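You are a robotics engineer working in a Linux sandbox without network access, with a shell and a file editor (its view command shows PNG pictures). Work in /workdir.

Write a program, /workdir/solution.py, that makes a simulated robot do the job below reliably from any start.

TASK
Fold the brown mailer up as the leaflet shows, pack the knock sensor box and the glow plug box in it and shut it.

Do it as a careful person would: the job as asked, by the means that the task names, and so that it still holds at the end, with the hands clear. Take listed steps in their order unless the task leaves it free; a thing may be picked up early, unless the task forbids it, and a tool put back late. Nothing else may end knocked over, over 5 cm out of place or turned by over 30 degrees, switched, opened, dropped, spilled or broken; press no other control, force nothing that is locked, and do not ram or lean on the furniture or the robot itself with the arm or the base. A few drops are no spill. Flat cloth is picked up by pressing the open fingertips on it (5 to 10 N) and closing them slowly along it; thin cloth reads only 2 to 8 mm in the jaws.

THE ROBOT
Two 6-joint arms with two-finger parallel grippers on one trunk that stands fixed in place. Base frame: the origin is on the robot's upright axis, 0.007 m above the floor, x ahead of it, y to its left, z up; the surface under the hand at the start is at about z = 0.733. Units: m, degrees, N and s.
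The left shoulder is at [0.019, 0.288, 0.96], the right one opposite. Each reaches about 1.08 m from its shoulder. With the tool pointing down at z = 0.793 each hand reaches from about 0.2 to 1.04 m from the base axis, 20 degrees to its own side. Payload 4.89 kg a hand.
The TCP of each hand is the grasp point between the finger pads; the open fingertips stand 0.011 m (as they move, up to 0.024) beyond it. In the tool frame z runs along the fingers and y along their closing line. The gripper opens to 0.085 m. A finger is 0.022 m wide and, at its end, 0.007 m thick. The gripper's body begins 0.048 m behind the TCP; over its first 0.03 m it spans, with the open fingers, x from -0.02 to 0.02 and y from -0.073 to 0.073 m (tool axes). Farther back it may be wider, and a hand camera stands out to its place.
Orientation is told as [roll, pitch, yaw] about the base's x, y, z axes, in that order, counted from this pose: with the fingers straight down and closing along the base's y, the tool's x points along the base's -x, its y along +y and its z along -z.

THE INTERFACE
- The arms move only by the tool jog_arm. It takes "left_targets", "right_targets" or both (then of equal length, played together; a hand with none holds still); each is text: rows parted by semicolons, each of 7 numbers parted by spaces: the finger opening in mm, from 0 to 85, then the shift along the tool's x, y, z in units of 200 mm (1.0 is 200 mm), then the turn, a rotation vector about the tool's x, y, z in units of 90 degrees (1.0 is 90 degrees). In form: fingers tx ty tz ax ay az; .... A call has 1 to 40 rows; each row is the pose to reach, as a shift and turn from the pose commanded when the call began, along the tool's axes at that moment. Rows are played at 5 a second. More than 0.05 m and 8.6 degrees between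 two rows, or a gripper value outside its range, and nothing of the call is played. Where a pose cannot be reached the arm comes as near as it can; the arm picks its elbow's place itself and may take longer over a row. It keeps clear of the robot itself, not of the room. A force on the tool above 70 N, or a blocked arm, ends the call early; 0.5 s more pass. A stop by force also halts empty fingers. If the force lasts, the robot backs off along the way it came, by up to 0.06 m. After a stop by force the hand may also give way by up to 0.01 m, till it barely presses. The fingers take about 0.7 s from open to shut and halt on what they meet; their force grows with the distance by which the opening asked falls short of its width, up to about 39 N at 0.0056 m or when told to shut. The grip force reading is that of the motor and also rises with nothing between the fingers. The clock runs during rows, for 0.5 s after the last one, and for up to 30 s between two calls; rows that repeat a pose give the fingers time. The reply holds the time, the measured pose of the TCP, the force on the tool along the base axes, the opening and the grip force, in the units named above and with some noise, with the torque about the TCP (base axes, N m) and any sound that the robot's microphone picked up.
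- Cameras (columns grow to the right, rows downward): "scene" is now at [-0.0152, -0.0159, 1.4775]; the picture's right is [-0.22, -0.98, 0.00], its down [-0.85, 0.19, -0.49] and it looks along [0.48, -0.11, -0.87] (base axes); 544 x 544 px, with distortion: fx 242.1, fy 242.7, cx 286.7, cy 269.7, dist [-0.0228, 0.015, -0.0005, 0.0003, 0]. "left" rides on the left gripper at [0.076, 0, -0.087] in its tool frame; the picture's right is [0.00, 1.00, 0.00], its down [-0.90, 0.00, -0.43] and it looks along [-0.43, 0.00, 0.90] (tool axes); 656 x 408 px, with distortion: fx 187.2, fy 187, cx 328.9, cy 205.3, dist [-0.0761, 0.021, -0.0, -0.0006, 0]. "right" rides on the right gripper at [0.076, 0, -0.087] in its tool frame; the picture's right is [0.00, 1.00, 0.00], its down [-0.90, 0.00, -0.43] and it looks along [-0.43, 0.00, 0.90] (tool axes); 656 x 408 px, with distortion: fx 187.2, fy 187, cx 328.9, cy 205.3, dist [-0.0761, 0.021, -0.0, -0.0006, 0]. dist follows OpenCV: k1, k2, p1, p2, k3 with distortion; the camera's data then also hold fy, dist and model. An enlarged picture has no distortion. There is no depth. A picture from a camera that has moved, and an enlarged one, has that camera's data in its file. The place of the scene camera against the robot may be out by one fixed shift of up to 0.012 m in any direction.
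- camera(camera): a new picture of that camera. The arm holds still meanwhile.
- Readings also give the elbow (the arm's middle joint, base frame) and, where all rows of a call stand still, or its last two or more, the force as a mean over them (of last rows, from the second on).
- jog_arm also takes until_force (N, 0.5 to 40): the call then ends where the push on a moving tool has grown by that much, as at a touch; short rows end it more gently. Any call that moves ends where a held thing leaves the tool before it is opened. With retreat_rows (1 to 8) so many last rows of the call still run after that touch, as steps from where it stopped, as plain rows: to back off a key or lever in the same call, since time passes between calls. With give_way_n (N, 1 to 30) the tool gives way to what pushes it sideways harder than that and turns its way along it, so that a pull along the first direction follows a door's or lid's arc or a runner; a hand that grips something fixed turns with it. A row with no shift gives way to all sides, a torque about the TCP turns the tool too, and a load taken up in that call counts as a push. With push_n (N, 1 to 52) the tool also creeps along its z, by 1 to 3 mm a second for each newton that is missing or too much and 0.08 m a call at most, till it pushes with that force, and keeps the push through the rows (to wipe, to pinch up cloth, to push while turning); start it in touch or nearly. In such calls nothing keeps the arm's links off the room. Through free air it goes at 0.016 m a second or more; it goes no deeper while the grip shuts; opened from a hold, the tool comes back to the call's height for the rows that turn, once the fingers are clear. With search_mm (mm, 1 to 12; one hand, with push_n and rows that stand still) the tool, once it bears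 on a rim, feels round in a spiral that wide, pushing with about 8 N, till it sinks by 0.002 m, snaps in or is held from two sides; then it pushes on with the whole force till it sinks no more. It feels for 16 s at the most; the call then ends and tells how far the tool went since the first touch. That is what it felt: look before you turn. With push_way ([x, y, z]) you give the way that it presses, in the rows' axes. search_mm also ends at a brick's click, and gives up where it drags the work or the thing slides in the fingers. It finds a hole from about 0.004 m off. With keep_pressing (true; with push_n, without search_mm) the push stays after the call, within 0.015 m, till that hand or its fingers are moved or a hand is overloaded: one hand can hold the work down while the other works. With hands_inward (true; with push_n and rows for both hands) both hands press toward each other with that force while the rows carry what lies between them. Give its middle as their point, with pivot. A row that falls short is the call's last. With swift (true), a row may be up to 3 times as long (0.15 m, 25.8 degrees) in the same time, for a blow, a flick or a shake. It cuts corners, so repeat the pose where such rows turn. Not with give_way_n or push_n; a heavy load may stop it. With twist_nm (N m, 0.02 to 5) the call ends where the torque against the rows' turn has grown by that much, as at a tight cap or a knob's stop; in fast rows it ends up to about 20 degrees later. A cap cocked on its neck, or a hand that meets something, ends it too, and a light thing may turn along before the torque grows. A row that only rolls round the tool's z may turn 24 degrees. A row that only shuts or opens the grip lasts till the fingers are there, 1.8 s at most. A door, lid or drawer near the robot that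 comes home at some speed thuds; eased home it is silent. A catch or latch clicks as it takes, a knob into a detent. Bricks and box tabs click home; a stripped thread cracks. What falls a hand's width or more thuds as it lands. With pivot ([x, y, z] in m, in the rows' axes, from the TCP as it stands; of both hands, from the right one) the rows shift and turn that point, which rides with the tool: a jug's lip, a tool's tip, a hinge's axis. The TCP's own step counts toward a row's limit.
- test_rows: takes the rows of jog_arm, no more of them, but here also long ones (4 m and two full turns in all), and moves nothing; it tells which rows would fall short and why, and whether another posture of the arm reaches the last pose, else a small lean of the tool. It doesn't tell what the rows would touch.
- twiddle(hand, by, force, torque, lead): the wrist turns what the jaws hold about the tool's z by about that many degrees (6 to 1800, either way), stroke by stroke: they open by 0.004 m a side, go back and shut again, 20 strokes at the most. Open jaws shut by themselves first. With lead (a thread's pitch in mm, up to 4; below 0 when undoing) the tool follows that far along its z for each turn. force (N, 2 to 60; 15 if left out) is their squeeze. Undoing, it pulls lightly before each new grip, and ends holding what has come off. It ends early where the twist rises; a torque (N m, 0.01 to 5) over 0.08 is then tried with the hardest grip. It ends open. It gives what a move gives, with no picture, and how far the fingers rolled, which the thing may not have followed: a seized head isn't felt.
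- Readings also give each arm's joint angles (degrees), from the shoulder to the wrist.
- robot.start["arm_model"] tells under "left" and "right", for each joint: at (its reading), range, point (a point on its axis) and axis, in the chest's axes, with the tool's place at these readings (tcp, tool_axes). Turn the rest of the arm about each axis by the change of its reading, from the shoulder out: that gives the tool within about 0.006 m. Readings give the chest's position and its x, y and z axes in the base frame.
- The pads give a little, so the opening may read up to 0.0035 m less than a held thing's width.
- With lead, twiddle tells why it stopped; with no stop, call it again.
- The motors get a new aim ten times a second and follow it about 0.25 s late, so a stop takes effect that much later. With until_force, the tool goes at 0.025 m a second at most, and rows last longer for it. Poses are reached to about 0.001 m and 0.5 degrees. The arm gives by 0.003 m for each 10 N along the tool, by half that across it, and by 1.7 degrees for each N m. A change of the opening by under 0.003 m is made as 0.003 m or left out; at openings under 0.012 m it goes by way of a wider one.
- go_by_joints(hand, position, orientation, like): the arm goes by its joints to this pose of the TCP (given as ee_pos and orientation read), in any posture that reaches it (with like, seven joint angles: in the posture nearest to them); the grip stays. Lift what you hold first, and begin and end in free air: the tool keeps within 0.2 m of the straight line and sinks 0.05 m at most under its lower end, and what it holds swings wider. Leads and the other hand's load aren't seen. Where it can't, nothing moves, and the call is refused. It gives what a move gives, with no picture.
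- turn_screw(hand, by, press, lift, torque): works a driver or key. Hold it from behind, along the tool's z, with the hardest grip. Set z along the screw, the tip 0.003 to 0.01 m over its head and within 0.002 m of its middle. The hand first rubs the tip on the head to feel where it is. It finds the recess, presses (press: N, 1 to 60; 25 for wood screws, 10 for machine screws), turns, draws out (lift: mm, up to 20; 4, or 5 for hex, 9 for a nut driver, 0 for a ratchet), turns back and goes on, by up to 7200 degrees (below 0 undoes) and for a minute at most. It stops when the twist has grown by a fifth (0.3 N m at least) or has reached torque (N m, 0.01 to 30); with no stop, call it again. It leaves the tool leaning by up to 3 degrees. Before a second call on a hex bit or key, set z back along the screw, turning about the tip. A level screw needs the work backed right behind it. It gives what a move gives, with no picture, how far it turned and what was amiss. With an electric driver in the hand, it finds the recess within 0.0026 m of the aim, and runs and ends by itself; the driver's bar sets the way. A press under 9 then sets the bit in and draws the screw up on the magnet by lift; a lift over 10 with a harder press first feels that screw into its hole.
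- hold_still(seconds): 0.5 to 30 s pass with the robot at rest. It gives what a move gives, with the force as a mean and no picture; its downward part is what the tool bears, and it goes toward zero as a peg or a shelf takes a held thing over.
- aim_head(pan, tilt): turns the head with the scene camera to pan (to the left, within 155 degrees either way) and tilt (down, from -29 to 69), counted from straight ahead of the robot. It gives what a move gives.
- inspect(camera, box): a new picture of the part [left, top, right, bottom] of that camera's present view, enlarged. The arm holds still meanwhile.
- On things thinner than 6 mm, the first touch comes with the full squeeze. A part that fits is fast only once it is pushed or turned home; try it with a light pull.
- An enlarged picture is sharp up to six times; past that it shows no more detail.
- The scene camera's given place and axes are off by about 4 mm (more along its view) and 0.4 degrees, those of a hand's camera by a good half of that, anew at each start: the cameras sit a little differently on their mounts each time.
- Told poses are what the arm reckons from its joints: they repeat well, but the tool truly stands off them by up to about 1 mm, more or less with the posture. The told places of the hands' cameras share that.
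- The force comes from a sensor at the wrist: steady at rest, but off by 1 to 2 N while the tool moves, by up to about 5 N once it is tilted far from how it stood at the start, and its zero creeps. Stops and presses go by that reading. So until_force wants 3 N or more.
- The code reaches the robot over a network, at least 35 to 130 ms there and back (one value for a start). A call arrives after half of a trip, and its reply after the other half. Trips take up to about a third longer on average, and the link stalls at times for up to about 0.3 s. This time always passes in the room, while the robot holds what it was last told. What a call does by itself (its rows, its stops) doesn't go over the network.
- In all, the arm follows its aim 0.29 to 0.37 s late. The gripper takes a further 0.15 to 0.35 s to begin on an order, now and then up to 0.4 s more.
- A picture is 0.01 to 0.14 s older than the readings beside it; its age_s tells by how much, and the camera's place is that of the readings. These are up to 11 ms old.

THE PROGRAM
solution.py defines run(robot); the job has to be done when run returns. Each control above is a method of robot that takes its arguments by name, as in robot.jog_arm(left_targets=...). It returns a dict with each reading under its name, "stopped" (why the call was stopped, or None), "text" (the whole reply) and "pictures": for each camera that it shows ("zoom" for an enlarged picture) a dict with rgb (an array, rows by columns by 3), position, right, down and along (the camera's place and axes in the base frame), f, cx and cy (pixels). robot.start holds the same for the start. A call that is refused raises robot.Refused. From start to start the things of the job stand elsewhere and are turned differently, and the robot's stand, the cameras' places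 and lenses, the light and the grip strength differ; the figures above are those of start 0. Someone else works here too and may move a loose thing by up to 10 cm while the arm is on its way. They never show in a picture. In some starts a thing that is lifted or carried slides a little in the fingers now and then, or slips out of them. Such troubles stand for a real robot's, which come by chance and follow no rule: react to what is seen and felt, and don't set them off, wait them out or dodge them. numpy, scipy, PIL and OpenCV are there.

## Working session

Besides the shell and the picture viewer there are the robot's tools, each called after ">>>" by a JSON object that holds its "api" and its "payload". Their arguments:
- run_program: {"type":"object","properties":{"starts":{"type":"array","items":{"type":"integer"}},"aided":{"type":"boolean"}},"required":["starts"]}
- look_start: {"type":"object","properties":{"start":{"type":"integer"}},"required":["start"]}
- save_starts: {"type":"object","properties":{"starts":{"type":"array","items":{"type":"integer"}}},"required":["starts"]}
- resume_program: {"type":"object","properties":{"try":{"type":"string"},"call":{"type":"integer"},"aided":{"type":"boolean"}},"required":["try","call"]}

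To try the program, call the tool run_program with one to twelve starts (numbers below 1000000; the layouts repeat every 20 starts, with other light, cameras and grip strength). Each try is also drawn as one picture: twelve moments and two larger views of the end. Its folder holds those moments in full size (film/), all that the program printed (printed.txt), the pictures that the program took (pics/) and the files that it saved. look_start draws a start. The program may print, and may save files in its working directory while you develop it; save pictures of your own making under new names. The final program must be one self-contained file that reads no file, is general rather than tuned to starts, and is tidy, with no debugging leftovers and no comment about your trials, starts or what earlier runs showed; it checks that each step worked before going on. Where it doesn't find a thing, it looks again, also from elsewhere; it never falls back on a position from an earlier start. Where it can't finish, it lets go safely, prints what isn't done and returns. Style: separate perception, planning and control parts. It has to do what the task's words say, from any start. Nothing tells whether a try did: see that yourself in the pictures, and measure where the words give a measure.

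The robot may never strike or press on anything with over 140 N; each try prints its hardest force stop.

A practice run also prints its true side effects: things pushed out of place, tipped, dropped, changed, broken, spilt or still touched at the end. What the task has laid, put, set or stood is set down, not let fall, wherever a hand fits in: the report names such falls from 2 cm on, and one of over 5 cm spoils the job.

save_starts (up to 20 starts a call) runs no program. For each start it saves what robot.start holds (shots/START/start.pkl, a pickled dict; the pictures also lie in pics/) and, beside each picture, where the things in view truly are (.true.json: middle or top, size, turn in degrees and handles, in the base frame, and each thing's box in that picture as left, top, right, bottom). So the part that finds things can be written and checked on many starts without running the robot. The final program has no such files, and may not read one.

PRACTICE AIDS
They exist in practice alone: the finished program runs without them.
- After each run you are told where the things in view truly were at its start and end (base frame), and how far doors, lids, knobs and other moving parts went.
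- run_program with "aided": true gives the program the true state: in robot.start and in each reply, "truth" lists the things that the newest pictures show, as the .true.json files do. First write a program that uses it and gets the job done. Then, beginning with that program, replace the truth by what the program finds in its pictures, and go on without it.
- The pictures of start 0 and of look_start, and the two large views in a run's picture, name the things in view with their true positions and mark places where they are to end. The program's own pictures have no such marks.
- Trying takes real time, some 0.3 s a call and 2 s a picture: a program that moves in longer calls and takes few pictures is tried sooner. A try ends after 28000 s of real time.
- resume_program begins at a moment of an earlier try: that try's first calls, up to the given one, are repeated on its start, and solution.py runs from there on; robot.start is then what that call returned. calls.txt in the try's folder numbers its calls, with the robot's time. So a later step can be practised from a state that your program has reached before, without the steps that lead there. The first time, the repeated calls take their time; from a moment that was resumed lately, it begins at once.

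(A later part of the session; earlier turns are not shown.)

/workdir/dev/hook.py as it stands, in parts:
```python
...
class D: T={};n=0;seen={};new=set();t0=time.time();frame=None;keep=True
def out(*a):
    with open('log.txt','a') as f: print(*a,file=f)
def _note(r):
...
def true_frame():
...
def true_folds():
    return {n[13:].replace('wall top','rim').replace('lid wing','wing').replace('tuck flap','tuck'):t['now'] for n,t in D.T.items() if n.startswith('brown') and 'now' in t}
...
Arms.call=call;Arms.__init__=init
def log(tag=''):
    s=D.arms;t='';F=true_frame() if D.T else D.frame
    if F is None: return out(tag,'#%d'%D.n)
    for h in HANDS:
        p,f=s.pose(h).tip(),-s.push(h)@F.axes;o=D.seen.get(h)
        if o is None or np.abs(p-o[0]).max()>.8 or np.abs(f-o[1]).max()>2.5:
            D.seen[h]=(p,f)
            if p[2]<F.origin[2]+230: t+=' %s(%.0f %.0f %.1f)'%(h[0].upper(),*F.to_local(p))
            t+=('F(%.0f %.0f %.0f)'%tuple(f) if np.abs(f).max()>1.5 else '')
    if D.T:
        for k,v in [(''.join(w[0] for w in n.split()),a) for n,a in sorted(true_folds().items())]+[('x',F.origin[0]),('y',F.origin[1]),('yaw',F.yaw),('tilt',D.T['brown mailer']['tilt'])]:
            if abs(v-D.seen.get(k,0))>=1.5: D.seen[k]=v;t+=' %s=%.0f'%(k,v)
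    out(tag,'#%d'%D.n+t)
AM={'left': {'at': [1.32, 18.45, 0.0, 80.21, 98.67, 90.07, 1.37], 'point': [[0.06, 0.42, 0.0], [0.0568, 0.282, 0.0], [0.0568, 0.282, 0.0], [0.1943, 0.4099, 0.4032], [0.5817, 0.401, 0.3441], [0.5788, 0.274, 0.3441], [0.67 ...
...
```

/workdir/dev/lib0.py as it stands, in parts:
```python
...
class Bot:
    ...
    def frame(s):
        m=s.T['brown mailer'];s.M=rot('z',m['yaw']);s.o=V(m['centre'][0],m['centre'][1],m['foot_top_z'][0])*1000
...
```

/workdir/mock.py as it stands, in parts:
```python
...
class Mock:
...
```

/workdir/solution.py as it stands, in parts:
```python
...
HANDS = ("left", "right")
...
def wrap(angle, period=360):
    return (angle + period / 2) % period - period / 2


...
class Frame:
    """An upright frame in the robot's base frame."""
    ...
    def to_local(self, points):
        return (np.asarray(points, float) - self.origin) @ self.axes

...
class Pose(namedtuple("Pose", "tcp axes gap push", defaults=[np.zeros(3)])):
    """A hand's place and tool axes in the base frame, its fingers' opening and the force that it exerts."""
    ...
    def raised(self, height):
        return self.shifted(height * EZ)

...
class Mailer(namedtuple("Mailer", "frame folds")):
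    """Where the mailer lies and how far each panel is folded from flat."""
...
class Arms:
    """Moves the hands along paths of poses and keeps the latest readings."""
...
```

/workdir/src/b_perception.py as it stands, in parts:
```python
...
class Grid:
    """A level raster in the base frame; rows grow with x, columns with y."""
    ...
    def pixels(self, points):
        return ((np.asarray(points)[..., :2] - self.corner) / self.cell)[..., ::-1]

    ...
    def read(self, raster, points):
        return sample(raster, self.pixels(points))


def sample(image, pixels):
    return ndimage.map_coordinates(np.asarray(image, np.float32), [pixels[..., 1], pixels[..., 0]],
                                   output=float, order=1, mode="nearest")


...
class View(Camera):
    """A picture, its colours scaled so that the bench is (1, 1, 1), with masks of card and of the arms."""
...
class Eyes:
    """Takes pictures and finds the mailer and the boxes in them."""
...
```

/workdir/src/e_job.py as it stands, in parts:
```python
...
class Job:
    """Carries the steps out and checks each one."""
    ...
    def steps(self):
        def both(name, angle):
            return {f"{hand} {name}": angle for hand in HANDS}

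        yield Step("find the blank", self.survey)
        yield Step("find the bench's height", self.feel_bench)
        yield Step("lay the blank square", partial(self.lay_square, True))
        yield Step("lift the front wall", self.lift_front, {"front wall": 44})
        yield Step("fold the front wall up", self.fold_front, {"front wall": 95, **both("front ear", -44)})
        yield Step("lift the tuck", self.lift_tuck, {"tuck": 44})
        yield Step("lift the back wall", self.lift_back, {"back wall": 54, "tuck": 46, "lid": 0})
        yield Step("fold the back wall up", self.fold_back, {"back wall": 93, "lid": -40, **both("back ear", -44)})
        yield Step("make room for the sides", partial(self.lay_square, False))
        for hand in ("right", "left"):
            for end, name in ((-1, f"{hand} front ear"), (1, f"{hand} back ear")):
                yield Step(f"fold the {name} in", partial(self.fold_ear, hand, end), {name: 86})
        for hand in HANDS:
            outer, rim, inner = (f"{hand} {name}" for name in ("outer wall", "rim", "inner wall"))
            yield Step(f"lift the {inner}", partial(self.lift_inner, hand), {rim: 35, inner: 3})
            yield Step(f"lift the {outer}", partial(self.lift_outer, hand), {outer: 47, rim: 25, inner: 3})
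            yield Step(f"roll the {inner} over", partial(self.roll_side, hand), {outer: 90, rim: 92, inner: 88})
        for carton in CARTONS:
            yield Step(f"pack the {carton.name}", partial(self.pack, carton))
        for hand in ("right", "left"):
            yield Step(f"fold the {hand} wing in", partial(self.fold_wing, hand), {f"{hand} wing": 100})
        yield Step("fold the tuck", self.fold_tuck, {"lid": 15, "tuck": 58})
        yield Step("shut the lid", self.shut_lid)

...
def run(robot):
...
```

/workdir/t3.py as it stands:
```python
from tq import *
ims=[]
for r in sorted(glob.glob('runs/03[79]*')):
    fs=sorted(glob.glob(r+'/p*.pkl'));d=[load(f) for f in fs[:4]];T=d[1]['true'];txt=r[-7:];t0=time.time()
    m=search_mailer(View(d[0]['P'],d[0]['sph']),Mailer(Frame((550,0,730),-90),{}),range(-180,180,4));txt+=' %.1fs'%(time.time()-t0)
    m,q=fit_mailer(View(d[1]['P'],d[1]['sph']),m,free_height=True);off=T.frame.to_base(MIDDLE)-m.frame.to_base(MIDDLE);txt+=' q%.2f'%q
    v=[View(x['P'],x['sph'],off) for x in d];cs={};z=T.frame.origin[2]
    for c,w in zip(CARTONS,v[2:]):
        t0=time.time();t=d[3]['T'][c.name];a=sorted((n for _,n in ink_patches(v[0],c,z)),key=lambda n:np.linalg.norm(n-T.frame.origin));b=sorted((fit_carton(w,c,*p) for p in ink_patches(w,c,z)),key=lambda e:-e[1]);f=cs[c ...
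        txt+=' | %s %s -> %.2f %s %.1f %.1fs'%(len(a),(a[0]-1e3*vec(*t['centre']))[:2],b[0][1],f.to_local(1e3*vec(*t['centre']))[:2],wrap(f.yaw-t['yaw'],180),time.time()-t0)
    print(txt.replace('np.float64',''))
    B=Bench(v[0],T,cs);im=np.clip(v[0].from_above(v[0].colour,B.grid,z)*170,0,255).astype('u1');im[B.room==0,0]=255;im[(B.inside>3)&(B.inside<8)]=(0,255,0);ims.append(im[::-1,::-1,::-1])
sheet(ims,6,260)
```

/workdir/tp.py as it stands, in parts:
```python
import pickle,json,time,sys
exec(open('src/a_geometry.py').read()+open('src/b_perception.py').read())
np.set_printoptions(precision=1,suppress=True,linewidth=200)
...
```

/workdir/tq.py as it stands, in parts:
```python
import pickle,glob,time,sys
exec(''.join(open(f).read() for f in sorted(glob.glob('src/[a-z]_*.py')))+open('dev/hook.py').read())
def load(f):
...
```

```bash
        arc = side.edge_arc(edge, end + ((felt - end) @ edge.outward - edge.length) * edge.outward)
        self.go(hand, *arc, arc[-1], arc[-1], side.moved(arc[-1], 30 * edge.outward + 14 * EZ))

    def lift_front(self):
        self.lift_edge(self.hold("right", "for the front"), FRONT_EDGE)

    def fold_front(self):
        side = self.hold("right", "for the front")
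        on_wall = side.on_front_wall
        before = side.moved(on_wall(0, 68), 20 * EZ)
        self.go(side.worker, before.raised(70), before, limit=15)
        self.go(side.worker, on_wall(60, 30), on_wall(80, 45), *map(on_wall, range(90, 141, 10)),
                on_wall(150, push=(0, 4, -11)), on_wall(166, push=(0, 3, -18)), step=12)
        self.arms.rest(SET_TIME)
        self.go(side.worker, *map(on_wall, range(150, 69, -20)), on_wall(70).raised(40), step=20)

    def hold_for_back(self):
        worker = "left" if beyond_reach("right", self.mailer.frame.to_base((0, 330, 0))) else "right"
        return self.hold(worker, "for the back")

    def lift_tuck(self):
        self.lift_edge(self.hold_for_back(), TUCK_EDGE)

    def lift_back(self):
        side = self.hold_for_back()
        hand, wall = side.worker, self.mailer.folds.get("back wall", 0)
        astride = side.moved(side.round_tuck(wall, 90, 60), 21 * EY)
        self.go(hand, astride.raised(60), wait=1)
        self.pinch(hand, astride, side.round_tuck(wall, 90, 30), side.round_tuck(wall, 90))
        self.go(hand, *[side.round_tuck(angle, 90 + 0.4 * angle) for angle in np.linspace(wall, 100, 11)], step=20)
        self.check_pinch(hand)
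        self.arms.rest(3)
        free = side.round_tuck(55, 95, 50)
        self.go(hand, *[side.round_tuck(angle, angle + 40) for angle in (85, 70, 55)], free, free, free,
                free.opened(85).drawn_back(60))

    def fold_back(self):
        """Over-bends the back wall by a wing of the lid, which meanwhile bends the other way."""
        side = self.hold_for_back()
        hand, wing = side.worker, side.round_wing
        path = side.gather_wing()
        self.go(hand, path[0], wait=1)
        self.pinch(hand, *path[1:], wing(90, 0), step=20)
        self.go(hand, *[wing(wall, lid, push=(0, -5, -10)) for wall, lid in ((92, -8), (95, -16), (100, -28), (110, -45))],
                step=8, turn=3, wait=2)
        self.check_pinch(hand)
        self.release(side.holder)
        bends = ((120, -52, 11), (130, -58, 11), (140, -64, 11), (150, -69, 14), (160, -74, 18), (170, -80, 22))
        self.go(hand, *[wing(wall, lid, push=-push * EZ) for wall, lid, push in bends], step=10)
        self.arms.rest(SET_TIME)
        self.go(hand, wing(150, -68), wing(130, -56), wing(110, -44), wing(95, -35), step=20)
        free = wing(95, -35, 60)
        self.go(hand, free, free, free, free.drawn_back(60), free.drawn_back(60).raised(60))

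    # ---- The ears and the side walls ----

    def fold_ear(self, hand, end):
        side = self.hold(hand, "between the walls")
        on_ear = partial(side.on_ear, end)
        behind = side.moved(on_ear(-58), 4 * end * EY)
        self.go(hand, side.moved(behind, (40, 0, 110)), side.moved(behind, (40, 0, 20)), behind, limit=14)
        for last in (0, 50, 100, 150):
            self.go(hand, *map(on_ear, range(last - 50, last + 1, 10)), step=10, wait=1, limit=16)
        self.arms.rest(SET_TIME - 1)
        self.go(hand, *map(on_ear, range(135, 59, -15)), side.moved(on_ear(60), (50, 0, 80)))

    def lift_inner(self, hand):
        self.lift_edge(self.hold(hand, "between the walls"), SIDE_EDGE)

    def lift_outer(self, hand):
        side = self.hold(hand, "between the walls")
        grip, wall = side.round_inner_wall, self.mailer.folds.get(f"{hand} outer wall", 0)
        astride = side.moved(grip(wall, 70), (28, 0, -5.5))
        self.go(hand, astride.raised(60), wait=1)
        self.pinch(hand, astride, grip(wall, 30), grip(wall))
        self.go(hand, *map(grip, np.linspace(wall, 90, 12)))
        self.check_pinch(hand)
        self.arms.rest(3)
        free = grip(45, 50)
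        self.go(hand, grip(75), grip(60), grip(45), free, free, free, free.raised(50))

    def roll_side(self, hand):
        """Sweeps the inner wall over the ears, then presses the rim down till the tabs click into the base."""
        side = self.hold(hand, "between the walls")
        astride, seating = side.astride_side, side.seating_side
        self.arms.heard = ""
        self.go(hand, astride(190, 140), astride(190, 85), limit=12)
        self.go(hand, astride(140, 95), astride(100, 105), astride(70, 105), astride(52, 92), astride(42, 72),
                astride(40, 52, 54), step=10, wait=1)
        self.go(hand, astride(44, 36, 46), astride(60, 29, 30), astride(69, 28, 21), step=3, wait=1)
        self.go(hand, astride(69, 30, 21, 35), turn=6, wait=1)
        self.go(hand, seating(17, 0), seating(17, 45), step=3, wait=8)
        for gap in (13, 0, 17, 13, 0, 17, 13, 0):
            self.go(hand, seating(gap, 48), wait=8)
            if gap == 0 and "click" in self.arms.heard:
                break
        self.go(hand, seating(0, -10), *[astride(55, 22, 60, 35)] * 4, astride(55, 110, 60, 35))

    # ---- The lid ----

    def hold_tuck(self, worker):
        """Has the other hand hold the lid upright by its tuck; returns the poses for the worker."""
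        holder = other(worker)
        if self.holds.get(holder) != "by the tuck":
            self.hold(holder, "on the rim")
            side = Side(self.mailer, worker)
            slope = 90 + self.mailer.folds["lid"]
            astride = side.holding_tuck(slope + (90 - slope) / 4, 90, 85, 12)
            self.go(holder, self.arms.aim[holder].raised(70), astride.raised(90), astride, limit=12)
            self.pinch(holder, side.holding_tuck(slope + (90 - slope) * 0.6, 90, 40), side.holding_tuck(90, 90))
            self.go(holder, side.holding_tuck(90, 90)._replace(push=-15 * EZ), wait=2)
            self.holds[holder] = "by the tuck"
            self.mailer = self.mailer.folded({"lid": 0, "tuck": 0})
            self.release(worker)
        return Side(self.mailer, worker)

    def fold_wing(self, hand):
        side = self.hold_tuck(hand)
        on_wing = side.on_wing
        self.go(hand, side.moved(on_wing(-20), (60, 0, 0)), on_wing(-20), limit=12)
        for last in (30, 80, 130):
            self.go(hand, *map(on_wing, range(last - 40, last + 1, 10)), step=10, wait=1, limit=20)
        self.go(hand, *map(on_wing, range(140, 171, 10)), on_wing(172, 4 * EY))
        self.arms.rest(SET_TIME)
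        self.go(hand, *map(on_wing, range(150, 74, -15)), side.moved(on_wing(75), (70, 0, 30)))

    def fold_tuck(self):
        self.hold_tuck("left")
        self.hold("right", "on the rim")
        tuck = Side(self.mailer, "left").holding_tuck
        self.go("right", tuck(90, 90), tuck(80, 105), tuck(65, 115), tuck(50, 125), tuck(35, 140), step=12, turn=6)
        self.check_pinch("right")
        self.arms.rest(3)
        self.go("right", tuck(50, 140), tuck(65, 140), tuck(80, 145), tuck(90, 148), step=12, turn=6, wait=2)
        free = tuck(80, 140, 70)
        self.go("right", tuck(80, 140), free, free, free, free.drawn_back(70))
        del self.holds["right"]

    def shut_lid(self):
        hand = "right"
        side = self.hold(hand, "on the rim")
        self.go(hand, side.at((200, 60, 260), ACROSS), side.at((0, 140, 260), ACROSS), side.at((0, 140, 145), ACROSS), limit=12)
        self.go(hand, *[side.on_lid(opening, 27) for opening in range(90, 19, -10)], step=12, limit=25)
        self.arms.rest(3)
        self.go(hand, *[side.on_lid(opening, 27) for opening in range(30, 61, 10)], side.on_lid(60, 27).raised(45), step=15)
        self.mailer = self.mailer.folded({"lid": 42})
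        above = side.astride_tuck(50, 45)
        self.go(hand, above.raised(55), above.raised(55), above.raised(15), step=15, wait=1)
        self.go(hand, side.astride_tuck(50, 50), side.astride_tuck(44, 58), step=5, wait=1, limit=12)
        self.go(hand, *[side.astride_tuck(42, tuck) for tuck in (60, 70, 80, 90, 100, 108)], step=4, wait=3)
        self.go(hand, *[side.astride_tuck(opening, 108) for opening in (36, 30, 25)], step=4, wait=2, limit=25)
        self.go(hand, side.on_lid(25, 42, -15, 70), side.on_lid(22, 35, 0, 70), step=4, wait=1)
        self.go(hand, *[side.on_lid(opening, 30, 0, 70) for opening in (15, 8, 3)], step=4, wait=1, limit=25)
        home = side.on_lid(0, 30, 0, 70)
        self.go(hand, home._replace(push=-8 * EZ), step=2, wait=2)
        self.arms.rest(SET_TIME)
        self.go(hand, home.raised(5), home.raised(100), step=15)
        self.mailer = self.mailer.folded({"lid": 90, "tuck": 90, "left wing": 90, "right wing": 90})
        self.release(side.holder)
        self.go(hand, side.at((190, 0, 130), leaning(30, 0)), wait=2)
        view = self.eyes.from_hand(hand)
        seen, _ = fit_mailer(view, scan_folds(view, self.mailer, {"lid": 42, "tuck": 58}), {"lid": 15, "tuck": 15})
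        self.mailer = self.mailer.folded(seen.folds)
        if seen.folds["lid"] < 82:
            raise Trouble("the lid stands open")


def run(robot):
    job = Job(robot)
    steps = list(job.steps())
    try:
        while steps:
            job.carry_out(steps[0])
            del steps[0]
        print("The mailer is folded, packed and shut.")
    except Trouble as trouble:
        print(f"Stopped: {trouble}. Not done: {'; '.join(step.what for step in steps)}.")
    try:
        job.let_go()
        job.park()
    except Trouble as trouble:
        print(f"The hands are not parked: {trouble}.")
E
grep -E "^(off|105|up|grip|90|lifted|tuck|press|astride|170)" runs/033*/log.txt runs/034*/log.txt | cut -d: -f2 | sed 's/[LR]([^)]*)//g' | cut -c1-110 | tr '\n' ';'
```

```text
lifted #4 F(-2 0 3) liw=73 lwt=11;off #5  liw=34 lwt=-1;grip 2.7 #8 F(-8 1 1) liw=78 low=2 lwt=12 x=1;90 #11 F(-2 -1 1) lbe=90 lfe=90 liw=4 low=90 lwt=-3;off #13 F(-1 0 -1) lbe=88 liw=27 low=47 lwt=1;press g=17.9/6 #21 F(4 14 49) F(3 4 52) liw=116 lwt=55 y=1 yaw=-88;grip 44.5/13 #31   x=-0 y=-0;grip 23.6/14 #36  ;astride #3 F(-0 -1 -0);tuck 2.7 #4 F(2 1 14) bw=91 l=-4 tf=3;press #5 F(3 1 27);170 #12 F(2 -3 -0) rlw=172 x=0 yaw=-88;off #15  rlw=102;170 #23 F(-2 -5 -1) F(1 4 11) llw=172 y=0 yaw=-89;off #25 F(-0 -2 -1) llw=102 yaw=-88;105 #29 F(2 -0 3) bw=88 l=-51 rlw=97 tf=104;up #31 F(3 0 -0) bw=91 l=-2 tf=60;off #32 F(2 0 -0) l=-15 tf=58;tuck #39 F(2 -7 7) bw=86 l=63 tf=-48;off #48  bw=90 l=56 tf=-7;
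```

```bash
cd /workdir && python3 - <<'E'
s=open('src/e_job.py').read()
s=s.replace('{rim: 35, inner: 3}','{inner: 34}').replace('{outer: 47, rim: 25, inner: 3}','{outer: 47, inner: 27}').replace('{"lid": 15, "tuck": 58}','{"lid": -15, "tuck": 58}')
open('src/e_job.py','w').write(s)
s=open('dev/hook.py').read()
s=s.replace("def out(*a):\n    with open('log.txt','a') as f: print(*a,file=f)","def out(*a,files=('log.txt','all.txt')):\n    for n in files:\n        with open(n,'a') as f: print(*a,file=f)")
s=s.replace("def log(tag=''):","def log(tag='',files=('all.txt',)):").replace("out(tag,'#%d'%D.n)","out(tag,'#%d'%D.n,files=files)").replace("out(tag,'#%d'%D.n+t)","out(tag,'#%d'%D.n+t,files=files)")
s+='''
import sys,zlib,base64,builtins
_move=Arms.move;_follow=Eyes.follow;_fit=fit_mailer;_carry_out=Job.carry_out;_jinit=Job.__init__;_steps=Job.steps
def move(s,*a,**k):
    f=sys._getframe(1)
    while f.f_code.co_name in('go','pinch'): f=f.f_back
    try: return _move(s,*a,**k)
    finally:
        D.frame=D.job.mailer and D.job.mailer.frame;log('  '+f.f_code.co_name)
def fit_mailer(*a,**k):
    r=_fit(*a,**k);D.q=r[1];return r
def follow(s,*a):
    m=_follow(s,*a);t='q%.2f'%D.q;ab=lambda n:''.join(w[0] for w in n.split())
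    if D.T:
        F=true_frame();T=true_folds();t+=' (%.1f %.1f %.1f|%.1f)'%(*F.to_local(m.frame.origin),wrap(m.frame.yaw-F.yaw))
        t+=''.join(' %s %.0f/%.0f'%(ab(n),m.folds.get(n,0),v) for n,v in T.items() if abs(m.folds.get(n,0)-v)>5)
    else:
        t+=' (%.0f %.0f|%.0f)'%(*m.frame.origin[:2],m.frame.yaw)+''.join(' %s%.0f'%(ab(n),m.folds[n]) for n in a[1])
    D.look=t;out('  look #%d'%D.n,t,files=('all.txt',));return m
def print(*a,file=None):
    builtins.print(*a,file=file)
    if file is None: out('!!#%d'%D.n,*a)
def carry_out(j,step):
    if STOP and step.what.startswith(STOP): raise SystemExit
    m=j.mailer;b=j.bench
    st=dict(what=step.what,n=D.n,off=j.eyes.offset,m=m and (m.frame.origin,m.frame.yaw,m.folds),holds=j.holds,aim={h:tuple(p) for h,p in j.arms.aim.items()},b=b and (b.inside.astype('i2'),b.room.astype('i2')),T=D.T)
    open('state%03d'%D.n,'wb').write(base64.b64encode(zlib.compress(pickle.dumps(st))))
    out('>',step.what,files=('all.txt',));n=D.n;_carry_out(j,step)
    T=true_folds();out('#%d'%n,step.what.replace('the ',''),'t%.0f'%j.arms.reading['time_s'],'='+','.join('%.0f'%T.get(k,999) for k in step.folds) if T and step.folds else '',D.look)
def jinit(j,robot):
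    D.job=j
    if STATE:
        st=D.st=pickle.loads(zlib.decompress(base64.b64decode(STATE)));D.n=st['n'];D.T=st['T'] if robot.start.get('truth') else {}
    _jinit(j,robot)
    if STATE:
        j.eyes.offset=st['off'];j.mailer=Mailer(Frame(*st['m'][:2]),st['m'][2]);j.holds=st['holds'];j.arms.aim={h:Pose(*p) for h,p in st['aim'].items()}
        if st['b']: j.bench=object.__new__(Bench);j.bench.grid=Grid((620,0),(460,600),3);j.bench.inside,j.bench.room=st['b']
def steps(j):
    L=list(_steps(j));return L[[s.what for s in L].index(D.st['what']):] if STATE else L
Arms.move=move;Eyes.follow=follow;Job.carry_out=carry_out;Job.__init__=jinit;Job.steps=steps
'''
open('dev/hook.py','w').write(s)
s=open('src/b_perception.py').read()
s=s.replace('''ndimage.map_coordinates(np.asarray(image, np.float32), [pixels[..., 1], pixels[..., 0]],
                                   output=float, order=1, mode="nearest")''','''ndimage.map_coordinates(image, [pixels[..., 1], pixels[..., 0]], output=float, order=1, mode="nearest")''')
open('src/b_perception.py','w').write(s)
E
cat > mk.sh <<'E'
# sh mk.sh [stop-step-prefix] [state file] [extra.py]
{ cat src/[a-z]_*.py; echo; echo "STOP='$1'"; echo "STATE='$([ -n "$2" ] && cat $2)'"; cat dev/hook.py $3; } > solution.py; python3 mock2.py || { echo 'syntax error here' > solution.py; echo BUILD FAILED; }
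E
cat > mock2.py <<'E'
import pickle,glob,os,time
from mock import Mock
exec(''.join(open(f).read() for f in sorted(glob.glob('src/[a-z]_*.py'))));compile(open('solution.py').read(),'s','exec')
def load(n):
    d=pickle.load(open('runs/039_start28/p%03d.pkl'%n,'rb'));d['P']['rgb']=cv2.imdecode(d['P']['rgb'],1);return View(d['P'],d['sph'])
V={n:load(n) for n in(2,3,4,5,8)};m=Mock(8);_j=m.jog_arm
def jog(**k):
    r=_j(**k)
    for h in HANDS:
        if round(r[h+'_finger_gap']*1000) in(42,21): r[h+'_finger_gap']+=.0025
    return dict(r,stopped=None,text='heard: click')
m.jog_arm=jog
Eyes.overview=lambda s,z:V[2];Eyes.from_hand=lambda s,h:V[8];Eyes.follow=lambda s,m,o:m
Eyes.zoom=lambda s,p,margin=0:V[3] if len(p)>1 else V[4] if p[0,1]<0 else V[5]
Arms.press=lambda s,p:s.move({h:[q.raised(0)] for h,q in p.items()});Job.is_packed=lambda s,c,v:True
_c=Job.carry_out
def c(j,s):
    t=time.time();_c(j,s)
    if time.time()-t>1.5: print(s.what,'%.1fs'%(time.time()-t))
    if s.what=='fold the tuck': globals().update(fit_mailer=lambda v,m,*a,**k:(m,1),scan_folds=lambda v,m,*a,**k:m)
Job.carry_out=c;run(m);print('mock',round(m.st['time_s']))
E
sh mk.sh; python3 t3.py
```

```text
The mailer is folded, packed and shut.
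mock 548
start34 0.3s q0.98 | 1 [-6.2 -4. ] -> 0.80 [3.8 1.5] 0.3 0.0s | 3 [-2.2  6.6] -> 0.91 [0.8 2.4] 1.3 0.0s
start22 0.3s q0.97 | 1 [5.3 9.2] -> 0.78 [0.7 1.2] 0.2 0.0s | 5 [-7.8 -1.2] -> 0.95 [-1.2 -1. ] 0.8 0.0s
start27 0.3s q0.98 | 1 [-6.3  9.1] -> 0.76 [-0.3  2.4] -0.3 0.0s | 2 [-5.5  9.1] -> 0.88 [0.2 0.5] 1.5 0.0s
start28 0.3s q0.99 | 1 [-9.3 -3.5] -> 0.76 [2.2 0.1] 0.6 0.0s | 3 [-9.1  5.6] -> 0.87 [0.3 1. ] 1.1 0.0s
start32 0.3s q0.97 | 1 [-10.4  -6. ] -> 0.76 [-0. -0.] -0.3 0.0s | 3 [-9.2  7.2] -> 0.88 [0.  0.5] -0.0 0.0s
start36 0.3s q0.99 | 1 [-9.8  4.3] -> 0.82 [ 0.2 -0.5] -0.6 0.0s | 4 [-12.   7.] -> 0.89 [-0.3 -0.5] 0.7 0.0s
```

```bash
cd /workdir && ls && wc -l src/*.py dev/hook.py && cat src/a_geometry.py src/c_planning.py
```

```text
all.txt
build.sh
dev
fitk.py
geo.py
last.sh
log.txt
logs.sh
mk.sh
mock.py
mock2.py
mont.py
pics
rect.py
rect2.py
runs
shots
solution.py
src
start0
t1.py
t2.py
t3.py
t4.py
top.py
tp.py
tq.py
v
  203 src/a_geometry.py
  380 src/b_perception.py
  245 src/c_planning.py
  118 src/d_arms.py
  489 src/e_job.py
   96 dev/hook.py
 1531 total
"""Fold the brown mailer, pack the knock sensor box and the glow plug box in it and shut it.

Lengths are in mm, angles in degrees, forces in N. The mailer's frame lies on the bench under
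the middle of its base: X toward its right wall, Y toward its lid, Z up.
"""
import re
from collections import namedtuple
from functools import partial

import cv2
import numpy as np
from scipy import ndimage
from scipy.optimize import least_squares, minimize
from scipy.spatial import ConvexHull
from scipy.spatial.transform import Rotation

# =============================================================================================
# Geometry: frames, the robot, the mailer and the boxes
# =============================================================================================

HANDS = ("left", "right")
EX, EY, EZ = np.eye(3)


class Trouble(Exception):
    """A step did not work."""


def vec(*values):
    return np.array(values, float)


def sin(angle):
    return np.sin(np.radians(angle))


def cos(angle):
    return np.cos(np.radians(angle))


def bearing(x, y):
    return float(np.degrees(np.arctan2(y, x)))


def wrap(angle, period=360):
    return (angle + period / 2) % period - period / 2


def rot(axis, angle):
    return cv2.Rodrigues(np.radians(angle) * np.asarray(axis, float))[0]


def rectangle(x0, x1, y0, y1):
    return [(x0, y0), (x1, y0), (x1, y1), (x0, y1)]


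def prism(outline, bottom, top):
    return np.array([(x, y, z) for z in (bottom, top) for x, y in outline], float)


class Frame:
    """An upright frame in the robot's base frame."""

    def __init__(self, origin, yaw):
        self.origin, self.yaw, self.axes = vec(*origin), yaw, rot(EZ, yaw)

    def to_base(self, points):
        return self.origin + np.asarray(points, float) @ self.axes.T

    def to_local(self, points):
        return (np.asarray(points, float) - self.origin) @ self.axes

    def shifted(self, shift):
        return Frame(self.origin + shift, self.yaw)

    def apart(self, other, radius=100):
        """About how far a point at this radius moves from one frame to the other."""
        turn = np.radians(abs(wrap(other.yaw - self.yaw)))
        return np.linalg.norm((other.origin - self.origin)[:2]) + radius * turn


class Pose(namedtuple("Pose", "tcp axes gap push", defaults=[np.zeros(3)])):
    """A hand's place and tool axes in the base frame, its fingers' opening and the force that it exerts."""

    def shifted(self, shift):
        return Pose(self.tcp + shift, self.axes, self.gap)

    def raised(self, height):
        return self.shifted(height * EZ)

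    def drawn_back(self, distance):
        return self.shifted(-distance * self.axes[:, 2])

    def opened(self, gap):
        return self._replace(gap=gap)

    def tip(self, edge=(0, 0)):
        return self.tcp + self.axes @ vec(*edge, tip_length(self.gap))


def tip_length(gap):
    """How far the fingertips stand beyond the TCP."""
    return np.sqrt(57.49 ** 2 - (gap / 2 - 5.7) ** 2) - 33


def tool(camera, lean=0, toward=0):
    """Axes of a downward tool with its camera at one bearing, its body leaning toward another."""
    return rot((-sin(toward), cos(toward), 0), lean) @ rot(EZ, camera - 180) @ np.diag([-1.0, 1, -1])


def joint_axes(model, angles):
    """Points (m, from the chest) and directions of an arm's joint axes, and its TCP."""
    turn, shift, points, axes = np.eye(3), np.zeros(3), [], []
    for point, axis, at, angle in zip(model["point"], model["axis"], model["at"], angles):
        points.append(turn @ point + shift)
        axes.append(turn @ axis)
        step = rot(axes[-1], angle - at)
        turn, shift = step @ turn, step @ (shift - points[-1]) + points[-1]
    return np.array(points), np.array(axes), turn @ model["tcp"] + shift


CARD = 3.0                        # thickness; the creases lie in its middle
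HALF_X, HALF_Y = 88.2, 56.5       # the base, crease to crease
WALL, RIM, INNER = 63.0, 6.8, 61.5
EAR_X, EAR = 84.8, 52.5
LID, TUCK = 109.4, 56.6
WING_X = 77.1
TOP = WALL + CARD / 2             # height of the creases at the top of the walls
MIDDLE = vec(0, 80, 0)            # of the flat blank

Panel = namedtuple("Panel", "parent crease outward outline")


def cut_panels():
    """The panels of the flat blank, each after the one that it hangs on."""
    lid, tuck = HALF_Y + WALL, HALF_Y + WALL + LID
    rim, inner = HALF_X + WALL, HALF_X + WALL + RIM
    corner = [(52 + 20 * cos(a), tuck + TUCK - 20 + 20 * sin(a)) for a in (0, 30, 60, 90)]
    panels = {
        "base": Panel(None, (0, 0), (1, 0), rectangle(-HALF_X, HALF_X, -HALF_Y, HALF_Y)),
        "front wall": Panel("base", (0, -HALF_Y), (0, -1), rectangle(-EAR_X, EAR_X, -lid, -HALF_Y)),
        "back wall": Panel("base", (0, HALF_Y), (0, 1), rectangle(-EAR_X, EAR_X, HALF_Y, lid)),
        "lid": Panel("back wall", (0, lid), (0, 1), rectangle(-WING_X, WING_X, lid, tuck)),
        "tuck": Panel("lid", (0, tuck), (0, 1),
                      [(-72, tuck), (72, tuck)] + corner + [(-x, y) for x, y in corner[::-1]]),
    }
    ear = [(0, 3), (EAR, 3), (EAR, 46.5), (26, 61), (0, 61)]
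    wing = [(0, 4), (10, 6), (24, 13), (37, 26), (54, 48), (54, 84), (0, 102)]
    for side, s in zip(HANDS, (-1, 1)):
        for name, parent, x, outline in (
                ("front ear", "front wall", EAR_X, [(EAR_X + w, -HALF_Y - h) for w, h in ear]),
                ("back ear", "back wall", EAR_X, [(EAR_X + w, HALF_Y + h) for w, h in ear]),
                ("wing", "lid", WING_X, [(WING_X + w, lid + h) for w, h in wing]),
                ("outer wall", "base", HALF_X, rectangle(HALF_X, rim, -57, 57)),
                ("rim", side + " outer wall", rim, rectangle(rim, inner, -53, 53)),
                ("inner wall", side + " rim", inner,
                 [(inner, -53), (inner + INNER, -50.5), (inner + INNER, 50.5), (inner, 53)])):
            panels[f"{side} {name}"] = Panel(parent, (s * x, 0), (s, 0), [(s * u, v) for u, v in outline])
    return panels


PANELS = cut_panels()
PRISMS = {name: prism(panel.outline, 0, CARD) for name, panel in PANELS.items()}


class Mailer(namedtuple("Mailer", "frame folds")):
    """Where the mailer lies and how far each panel is folded from flat."""

    def folded(self, folds):
        return Mailer(self.frame, {**self.folds, **folds})

    def places(self):
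        """For each panel, the turn and shift that take it from the flat blank to where it is folded."""
        places = {None: (np.eye(3), np.zeros(3))}
        for name, panel in PANELS.items():
            axes, origin = places[panel.parent]
            crease = vec(*panel.crease, CARD / 2)
            turn = rot((panel.outward[1], -panel.outward[0], 0), self.folds.get(name, 0))
            places[name] = axes @ turn, origin + axes @ (crease - turn @ crease)
        return places

    def point(self, name, x, y):
        """Where a point of the flat blank has gone, in the mailer's frame."""
        axes, origin = self.places()[name]
        return origin + axes @ (x, y, CARD / 2)

    def corners(self):
        """The corners of every panel in the base frame."""
        places = self.places()
        return [self.frame.to_base(PRISMS[name] @ places[name][0].T + places[name][1]) for name in PANELS]


class Carton(namedtuple("Carton", "name length width height hue")):
    """A box to be packed."""

    def corners(self, frame):
        x, y = self.length / 2, self.width / 2
        return frame.to_base(prism(rectangle(-x, x, -y, y), 0, self.height))


KNOCK_SENSOR_BOX = Carton("knock sensor box", 85, 45, 18, 178)
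GLOW_PLUG_BOX = Carton("glow plug box", 105, 24, 21, 358)
CARTONS = (KNOCK_SENSOR_BOX, GLOW_PLUG_BOX)


# =============================================================================================
# Planning: where things go, and the hands' poses for each fold
# =============================================================================================

ARM_FEET = {"left": vec(60, 420), "right": vec(60, -420)}
REACH = 900                                 # of a downward tool on the bench, from the arm's foot
PARKED = {hand: Pose(vec(430, 0.95 * foot[1], 1080), tool(180), 0) for hand, foot in ARM_FEET.items()}
ALONG, ACROSS = tool(-90), tool(0)          # fingers closing along the mailer's X, and along its Y
FINGER_END = np.vstack([prism(rectangle(-11, 11, -6.5, 6.5), 0, 0), prism(rectangle(-6.5, 6.5, -13, 13), -6, -6)])

# The bench that the card and the fingers need, in the mailer's frame.
TRAY_ROOM = [rectangle(-252, 252, -72, 72), rectangle(-175, 175, -150, 140)]
BLANK_ROOM = TRAY_ROOM + [rectangle(-146, 146, 120, 240), rectangle(-87, 87, 240, 320)]

# How the other hand presses the mailer to the bench: arguments of Side.at.
HOLDS = {
    "for the front": ((-20, 45, 3), tool(150, 30, 150), 0, (11, 0), (0, -7, -42)),
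    "for the back": ((-35, -14, 3.5), tool(-90, 30, 192), 0, (0, 6.5), (0, 7, -45)),
    "between the walls": ((-46, 0, 3), tool(180, 15, 180), 0, (11, 0), (7, 0, -45)),
    "on the rim": ((-83, -40, 67), rot(EY, -10) @ tool(180, 28, -90), 0, (-11, -6.5), (0, 0, -25)),
}

# Panels that are lifted off the bench by pressing a fingertip against their cut edge.
Edge = namedtuple("Edge", "crease outward length axes finger_edge end push")
FRONT_EDGE = Edge(vec(30, -HALF_Y, 1.3), -EY, WALL, tool(-90, 3.5, -90), (-11, 0), 90, 13)
TUCK_EDGE = Edge(vec(0, HALF_Y + WALL + LID, 1.3), EY, TUCK, tool(-90, 3.5, 90), (11, 0), 90, 13)
SIDE_EDGE = Edge(vec(HALF_X + WALL + RIM / 2, 0, 1.3), EX, INNER + RIM / 2, tool(0, 3.5, 0), (-11, 0), 80, 11)

# The fingertips' Y and Z and the hand's lean toward the lid as each box is set into the mailer.
BERTHS = {KNOCK_SENSOR_BOX: (15, 20, -12), GLOW_PLUG_BOX: (-23, 26, 5)}


def other(hand):
    return HANDS[1 - HANDS.index(hand)]


def beyond_reach(hand, points):
    return np.maximum(np.linalg.norm(points[..., :2] - ARM_FEET[hand], axis=-1) - REACH, 0)


def standby(frame, hand):
    """A pose beside the mailer that leaves the head's view of it free."""
    return Pose(frame.origin + (-20, 260 * np.sign(ARM_FEET[hand][1]), 215), tool(180), 0)


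def fingertip_on(point, turn=0):
    axes = tool(180 + turn, 6, 180 + turn)
    return Pose(point - axes @ (11, 0, tip_length(0)), axes, 0, -12 * EZ)


def choose_site(frame, bench, flat):
    """Where to fold: square to the robot, on the bench, in reach and with elbow room. None if here will do."""
    def lack(raster, site, points, wanted):
        return max(0, wanted - bench.grid.read(raster, site.to_base(prism(points, 0, 0))).min())

    def cost(site):
        depth = 332 if flat else 250
        needs = (lack(bench.inside, site, PANELS["base"].outline + [(-200, 0), (200, 0)], 10)
                 + lack(bench.room, site, [(-40, depth), (40, depth), (-250, 130), (250, 130), (300, 0)], 0)
                 + flat * min(beyond_reach(hand, site.to_base((0, 316, 0))) for hand in HANDS))
        elbow_room = lack(bench.inside, site, [(-370, 60)], 0) + lack(bench.room, site, [(330, 100)], 80)
        return 8 * needs + elbow_room + abs(site.origin[0] - 455) + 6 * abs(wrap(site.yaw + 90))

    sites = (Frame((x, y, frame.origin[2]), yaw)
             for x in range(355, 700, 5) for y in range(-160, 161, 20) for yaw in (-96, -90, -84))
    best = min(sites, key=lambda site: cost(site) + 0.1 * site.apart(frame))
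    return best if cost(frame) > cost(best) + 45 else None


def slide_frames(start, end, overshoot=1):
    """The frames that the blank passes as it slides and turns about its middle."""
    turn, frames = wrap(end.yaw - start.yaw), []
    for share in np.linspace(0, overshoot, int(start.apart(end, 200) / 15) + 2):
        yaw = start.yaw + share * turn
        middle = (1 - share) * start.to_base(MIDDLE) + share * end.to_base(MIDDLE)
        frames.append(Frame(middle - rot(EZ, yaw) @ MIDDLE, yaw))
    return frames


def plan_slide(frames, bench, flat):
    """Paths for two fingertips that press on the card, far apart, and lead it through these frames."""
    spots = [(189, 0)] + flat * [(120, 0), (110, -85), (102, 185), (35, 257), (45, -88), (45, 175)]
    tracks = np.array([frame.to_base([(s * x, y, CARD) for s in (-1, 1) for x, y in spots]) for frame in frames])
    firm = (bench.grid.read(bench.inside, tracks) > 25) & (tracks[..., 0] > 290)
    left, right = (np.flatnonzero((firm & (beyond_reach(hand, tracks) == 0)).all(0)) for hand in HANDS)
    width, pair = max((((tracks[:, a, 1] - tracks[:, b, 1]).min(), (a, b)) for a in left for b in right), default=(0, 0))
    if width < 180:
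        raise Trouble("there is no room for both hands on the blank")
    midway = frames[len(frames) // 2].yaw
    return {hand: [fingertip_on(point, frame.yaw - midway) for point, frame in zip(tracks[:, spot], frames)]
            for hand, spot in zip(HANDS, pair)}


def work_clearance(mailer, site, bench, flat):
    """How far each place on the bench is from the mailer's way to the site and from the work there."""
    grid = bench.grid
    way = grid.fill([corners for frame in slide_frames(mailer.frame, site)
                     for corners in mailer._replace(frame=frame).corners()])
    work = grid.fill([site.to_base(prism(room, 0, 0)) for room in (BLANK_ROOM if flat else TRAY_ROOM)])
    return np.minimum(grid.distance_to(way) - 8, grid.distance_to(work))


def footprint(carton):
    return np.array([(x, y, 0) for x in np.linspace(-0.5, 0.5, 5) * carton.length
                     for y in vec(-0.5, 0.5) * carton.width])


def free_spot(carton, frame, hand, bench, clearance, taken):
    """The nearest frame for a box that is clear of the work and of the taken places, or None."""
    grid = bench.grid
    places = grid.points(frame.origin[2])[::3, ::3].reshape(-1, 3)
    usable = (grid.read(bench.room, places) > 80) & (places[:, 0] > 300) & (beyond_reach(hand, places) == 0)
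    for place in taken:
        usable &= np.linalg.norm(places - place, axis=1) > 140
    places, spots = places[usable], []
    for turn in range(-90, 90, 15):
        outlines = places[:, None] + footprint(carton) @ rot(EZ, frame.yaw + turn).T
        fits = ((grid.read(clearance, outlines) > 22) & (grid.read(bench.inside, outlines) > 12)).all(1)
        spots += [(np.linalg.norm(place - frame.origin) + 0.3 * abs(turn), *place, turn) for place in places[fits]]
    return Frame(min(spots)[1:4], frame.yaw + min(spots)[4]) if spots else None


def leaning(x, y):
    """Tool axes with the camera toward the robot and the body leaning by these angles along X and Y."""
    return tool(-90, np.hypot(x, y), bearing(x, y))


class Side:
    """Poses for a working hand and a holding hand. They are written for work from the mailer's
    right side and are mirrored when the left hand works."""

    def __init__(self, mailer, worker):
        self.mailer, self.worker, self.holder = mailer, worker, other(worker)
        self.sign = 1 if worker == "right" else -1
        self.origin, self.axes = mailer.frame.origin, mailer.frame.axes * (self.sign, 1, 1)

    def at(self, tip, axes, gap=0, edge=(0, 0), push=(0, 0, 0)):
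        """The pose that puts a point of the fingers' end (edge, in tool axes) at tip."""
        tcp = vec(*tip) - axes @ vec(*edge, tip_length(gap))
        return Pose(self.origin + self.axes @ tcp, self.axes @ axes * (1, self.sign, 1), gap, self.axes @ push)

    def moved(self, pose, shift):
        return pose.shifted(self.axes @ shift)

    def place_of(self, pose, edge=(0, 0)):
        return (pose.tip((edge[0], self.sign * edge[1])) - self.origin) @ self.axes

    def against(self, point, normal, axes, push=(0, 0, 0)):
        """Shut fingers touching an upright panel at this point, from the side that the normal points to."""
        corners = FINGER_END @ axes.T
        tip = point - corners[:, 2].min() * EZ + (CARD / 2 - (corners @ normal).min()) * normal
        return self.at(tip, axes, push=push)

    def edge_arc(self, edge, crease):
        """Carries a cut edge up round its crease, pressing toward the crease for friction."""
        path = []
        for angle in np.r_[0, 2, 4, 7, 10:edge.end + 1:5]:
            radial, tangent = cos(angle) * edge.outward + sin(angle) * EZ, cos(angle) * EZ - sin(angle) * edge.outward
            push = (np.interp(angle, [0, 12, 30, 90], [0, 250, 250, 150]) / edge.length * tangent
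                    - np.interp(angle, [30, 90], [edge.push, 8]) * radial)
            path.append(self.at(crease + edge.length * radial, edge.axes, 0, edge.finger_edge, push))
        return path

    def on_front_wall(self, angle, height=52, push=(0, 0, 0)):
        tip = FRONT_EDGE.crease + rot(EX, -angle) @ (0, -height, -CARD / 2)
        return self.at(tip, FRONT_EDGE.axes, 0, FRONT_EDGE.finger_edge, push)

    def round_tuck(self, wall, slope, gap=0):
        """Fingers round the tuck, which stands at this slope, with the back wall and the lid in line."""
        tip = vec(-10, HALF_Y, CARD / 2) + rot(EX, wall) @ (0, WALL + LID, 0) + rot(EX, slope) @ (0, 22, 0)
        return self.at(tip, tool(0, 90 - slope, 90), gap)

    def round_wing(self, wall, lid, gap=0, push=(0, 0, 0)):
        tip = vec(99, HALF_Y, CARD / 2) + rot(EX, wall) @ (0, WALL, 0) + rot(EX, wall + lid) @ (0, 60, 0)
        return self.at(tip, tool(0, 90 - wall - lid, 90), gap, push=push)

    def gather_wing(self):
        """Open fingers come down over the sloping lid's wing and bring it upright."""
        _, y, z = self.mailer.point("lid", 0, HALF_Y + WALL + 94)
        places = ((y - 11, 225, 85), (y - 11, z - 30, 85), (90, 110, 85), (HALF_Y, 120, 50))
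        return [self.at((99, y, z), ACROSS, gap) for y, z, gap in places]

    def on_ear(self, end, angle):
        """A fingertip low on the outer face of the front (end -1) or back (end 1) ear."""
        first = (44, 40, 6) if end > 0 else (35, 35, 0)
        axes = leaning(np.interp(angle, [-40, 0, 50, 110, 150], [*first[:2], 35, 35, 25]),
                       np.interp(angle, [40, 150], [first[2], -8 * end]))
        crease, radial = vec(EAR_X, end * HALF_Y, 6.5), vec(cos(angle), -end * sin(angle), 0)
        if angle < 0:
            return self.against(crease + EAR * radial - 5.5 * EX, end * EY, axes)
        radius = np.interp(angle, [10, 60, 150], [47, 40, 36])
        return self.against(crease + radius * radial, vec(sin(angle), end * cos(angle), 0), axes)

    def round_inner_wall(self, outer, gap=0):
        """Fingers round the upright inner wall, with the outer wall at this angle."""
        return self.at((HALF_X + 66 * cos(outer), 0, 33.5 + 66 * sin(outer)), ALONG, gap)

    def astride_side(self, x, z, gap=56, lean=0, push=0):
        """Fingers astride the side wall, the inner one at x, the hand leaning toward the robot."""
        return self.at((x + gap / 2, 15, z), tool(-90, lean, -90), gap, push=-push * EZ)

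    def seating_side(self, gap, push):
        """The palm on the rim and the fingers low on both faces of the doubled side wall."""
        return self.astride_side(89.5 - max(gap, 9) / 2 - gap / 2, 15, gap, 35, push)

    def round_carton(self, carton, frame, gap):
        turn = self.sign * (frame.yaw - self.mailer.frame.yaw)
        tip = (frame.origin - self.origin) @ self.axes + (carton.height - 8) * EZ
        return self.at(tip, tool(wrap(turn + 45, 180) - 45), gap)

    def in_berth(self, carton, gap):
        y, z, lean = BERTHS[carton]
        return self.at((0, y, z), tool(0, lean, 90), gap)

    def carry_route(self, start, end):
        """Low over the bench, along a lane beside the mailer, and over its wall if the end lies inside."""
        def beside(pose, x, z):
            place = self.place_of(pose)
            return self.moved(pose, (x - place[0], 0, z - place[2]))

        inside = self.place_of(end)[0] < HALF_X and abs(self.place_of(end)[1]) < HALF_Y
        last = [beside(end, 152, 100), beside(end, 0, 100), end.raised(25)] if inside else [end.raised(28)]
        return [start.raised(28), beside(start, 225, 42), beside(end, 225, 42), *last]

    def holding_tuck(self, lid, slope, gap=0, height=26):
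        """The holder's fingers round the tuck; the lid's and the tuck's slopes are counted from behind."""
        tip = vec(-30, 58, TOP) + rot(EX, lid) @ (0, LID, 0) + rot(EX, slope) @ (0, height, 0)
        return self.at(tip, rot(EX, slope - 90) @ tool(180, 28, 180), gap)

    def on_wing(self, angle, push=(0, 0, 0)):
        axes = leaning(np.interp(angle, [0, 50], [30, 35]), np.interp(angle, [40, 165], [6, -18]))
        point = vec(WING_X, 58, 125) + np.interp(angle, [0, 60, 150], [42, 40, 38]) * vec(cos(angle), -sin(angle), 0)
        return self.against(point, vec(sin(angle), cos(angle), 0), axes, push)

    def on_lid(self, opening, behind, lean=0, gap=0):
        """The rear finger on the lid, which stands open by this angle, so far behind its front crease."""
        tip = vec(0, 58, TOP) + rot(EX, -opening) @ (0, behind - LID, CARD / 2)
        return self.at(tip, tool(0, lean, 90), gap, (0, -gap / 2) if gap else (0, 6.5))

    def astride_tuck(self, opening, tuck):
        """The rear finger on the lid and the front finger on the tuck, folded by this angle."""
        ahead, below = 42 + 38 * cos(tuck) + CARD / 2 * sin(tuck), 38 * sin(tuck) + CARD / 2 * (1 - cos(tuck))
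        return self.on_lid(opening, 42, opening - bearing(ahead, below), np.hypot(ahead, below))
```

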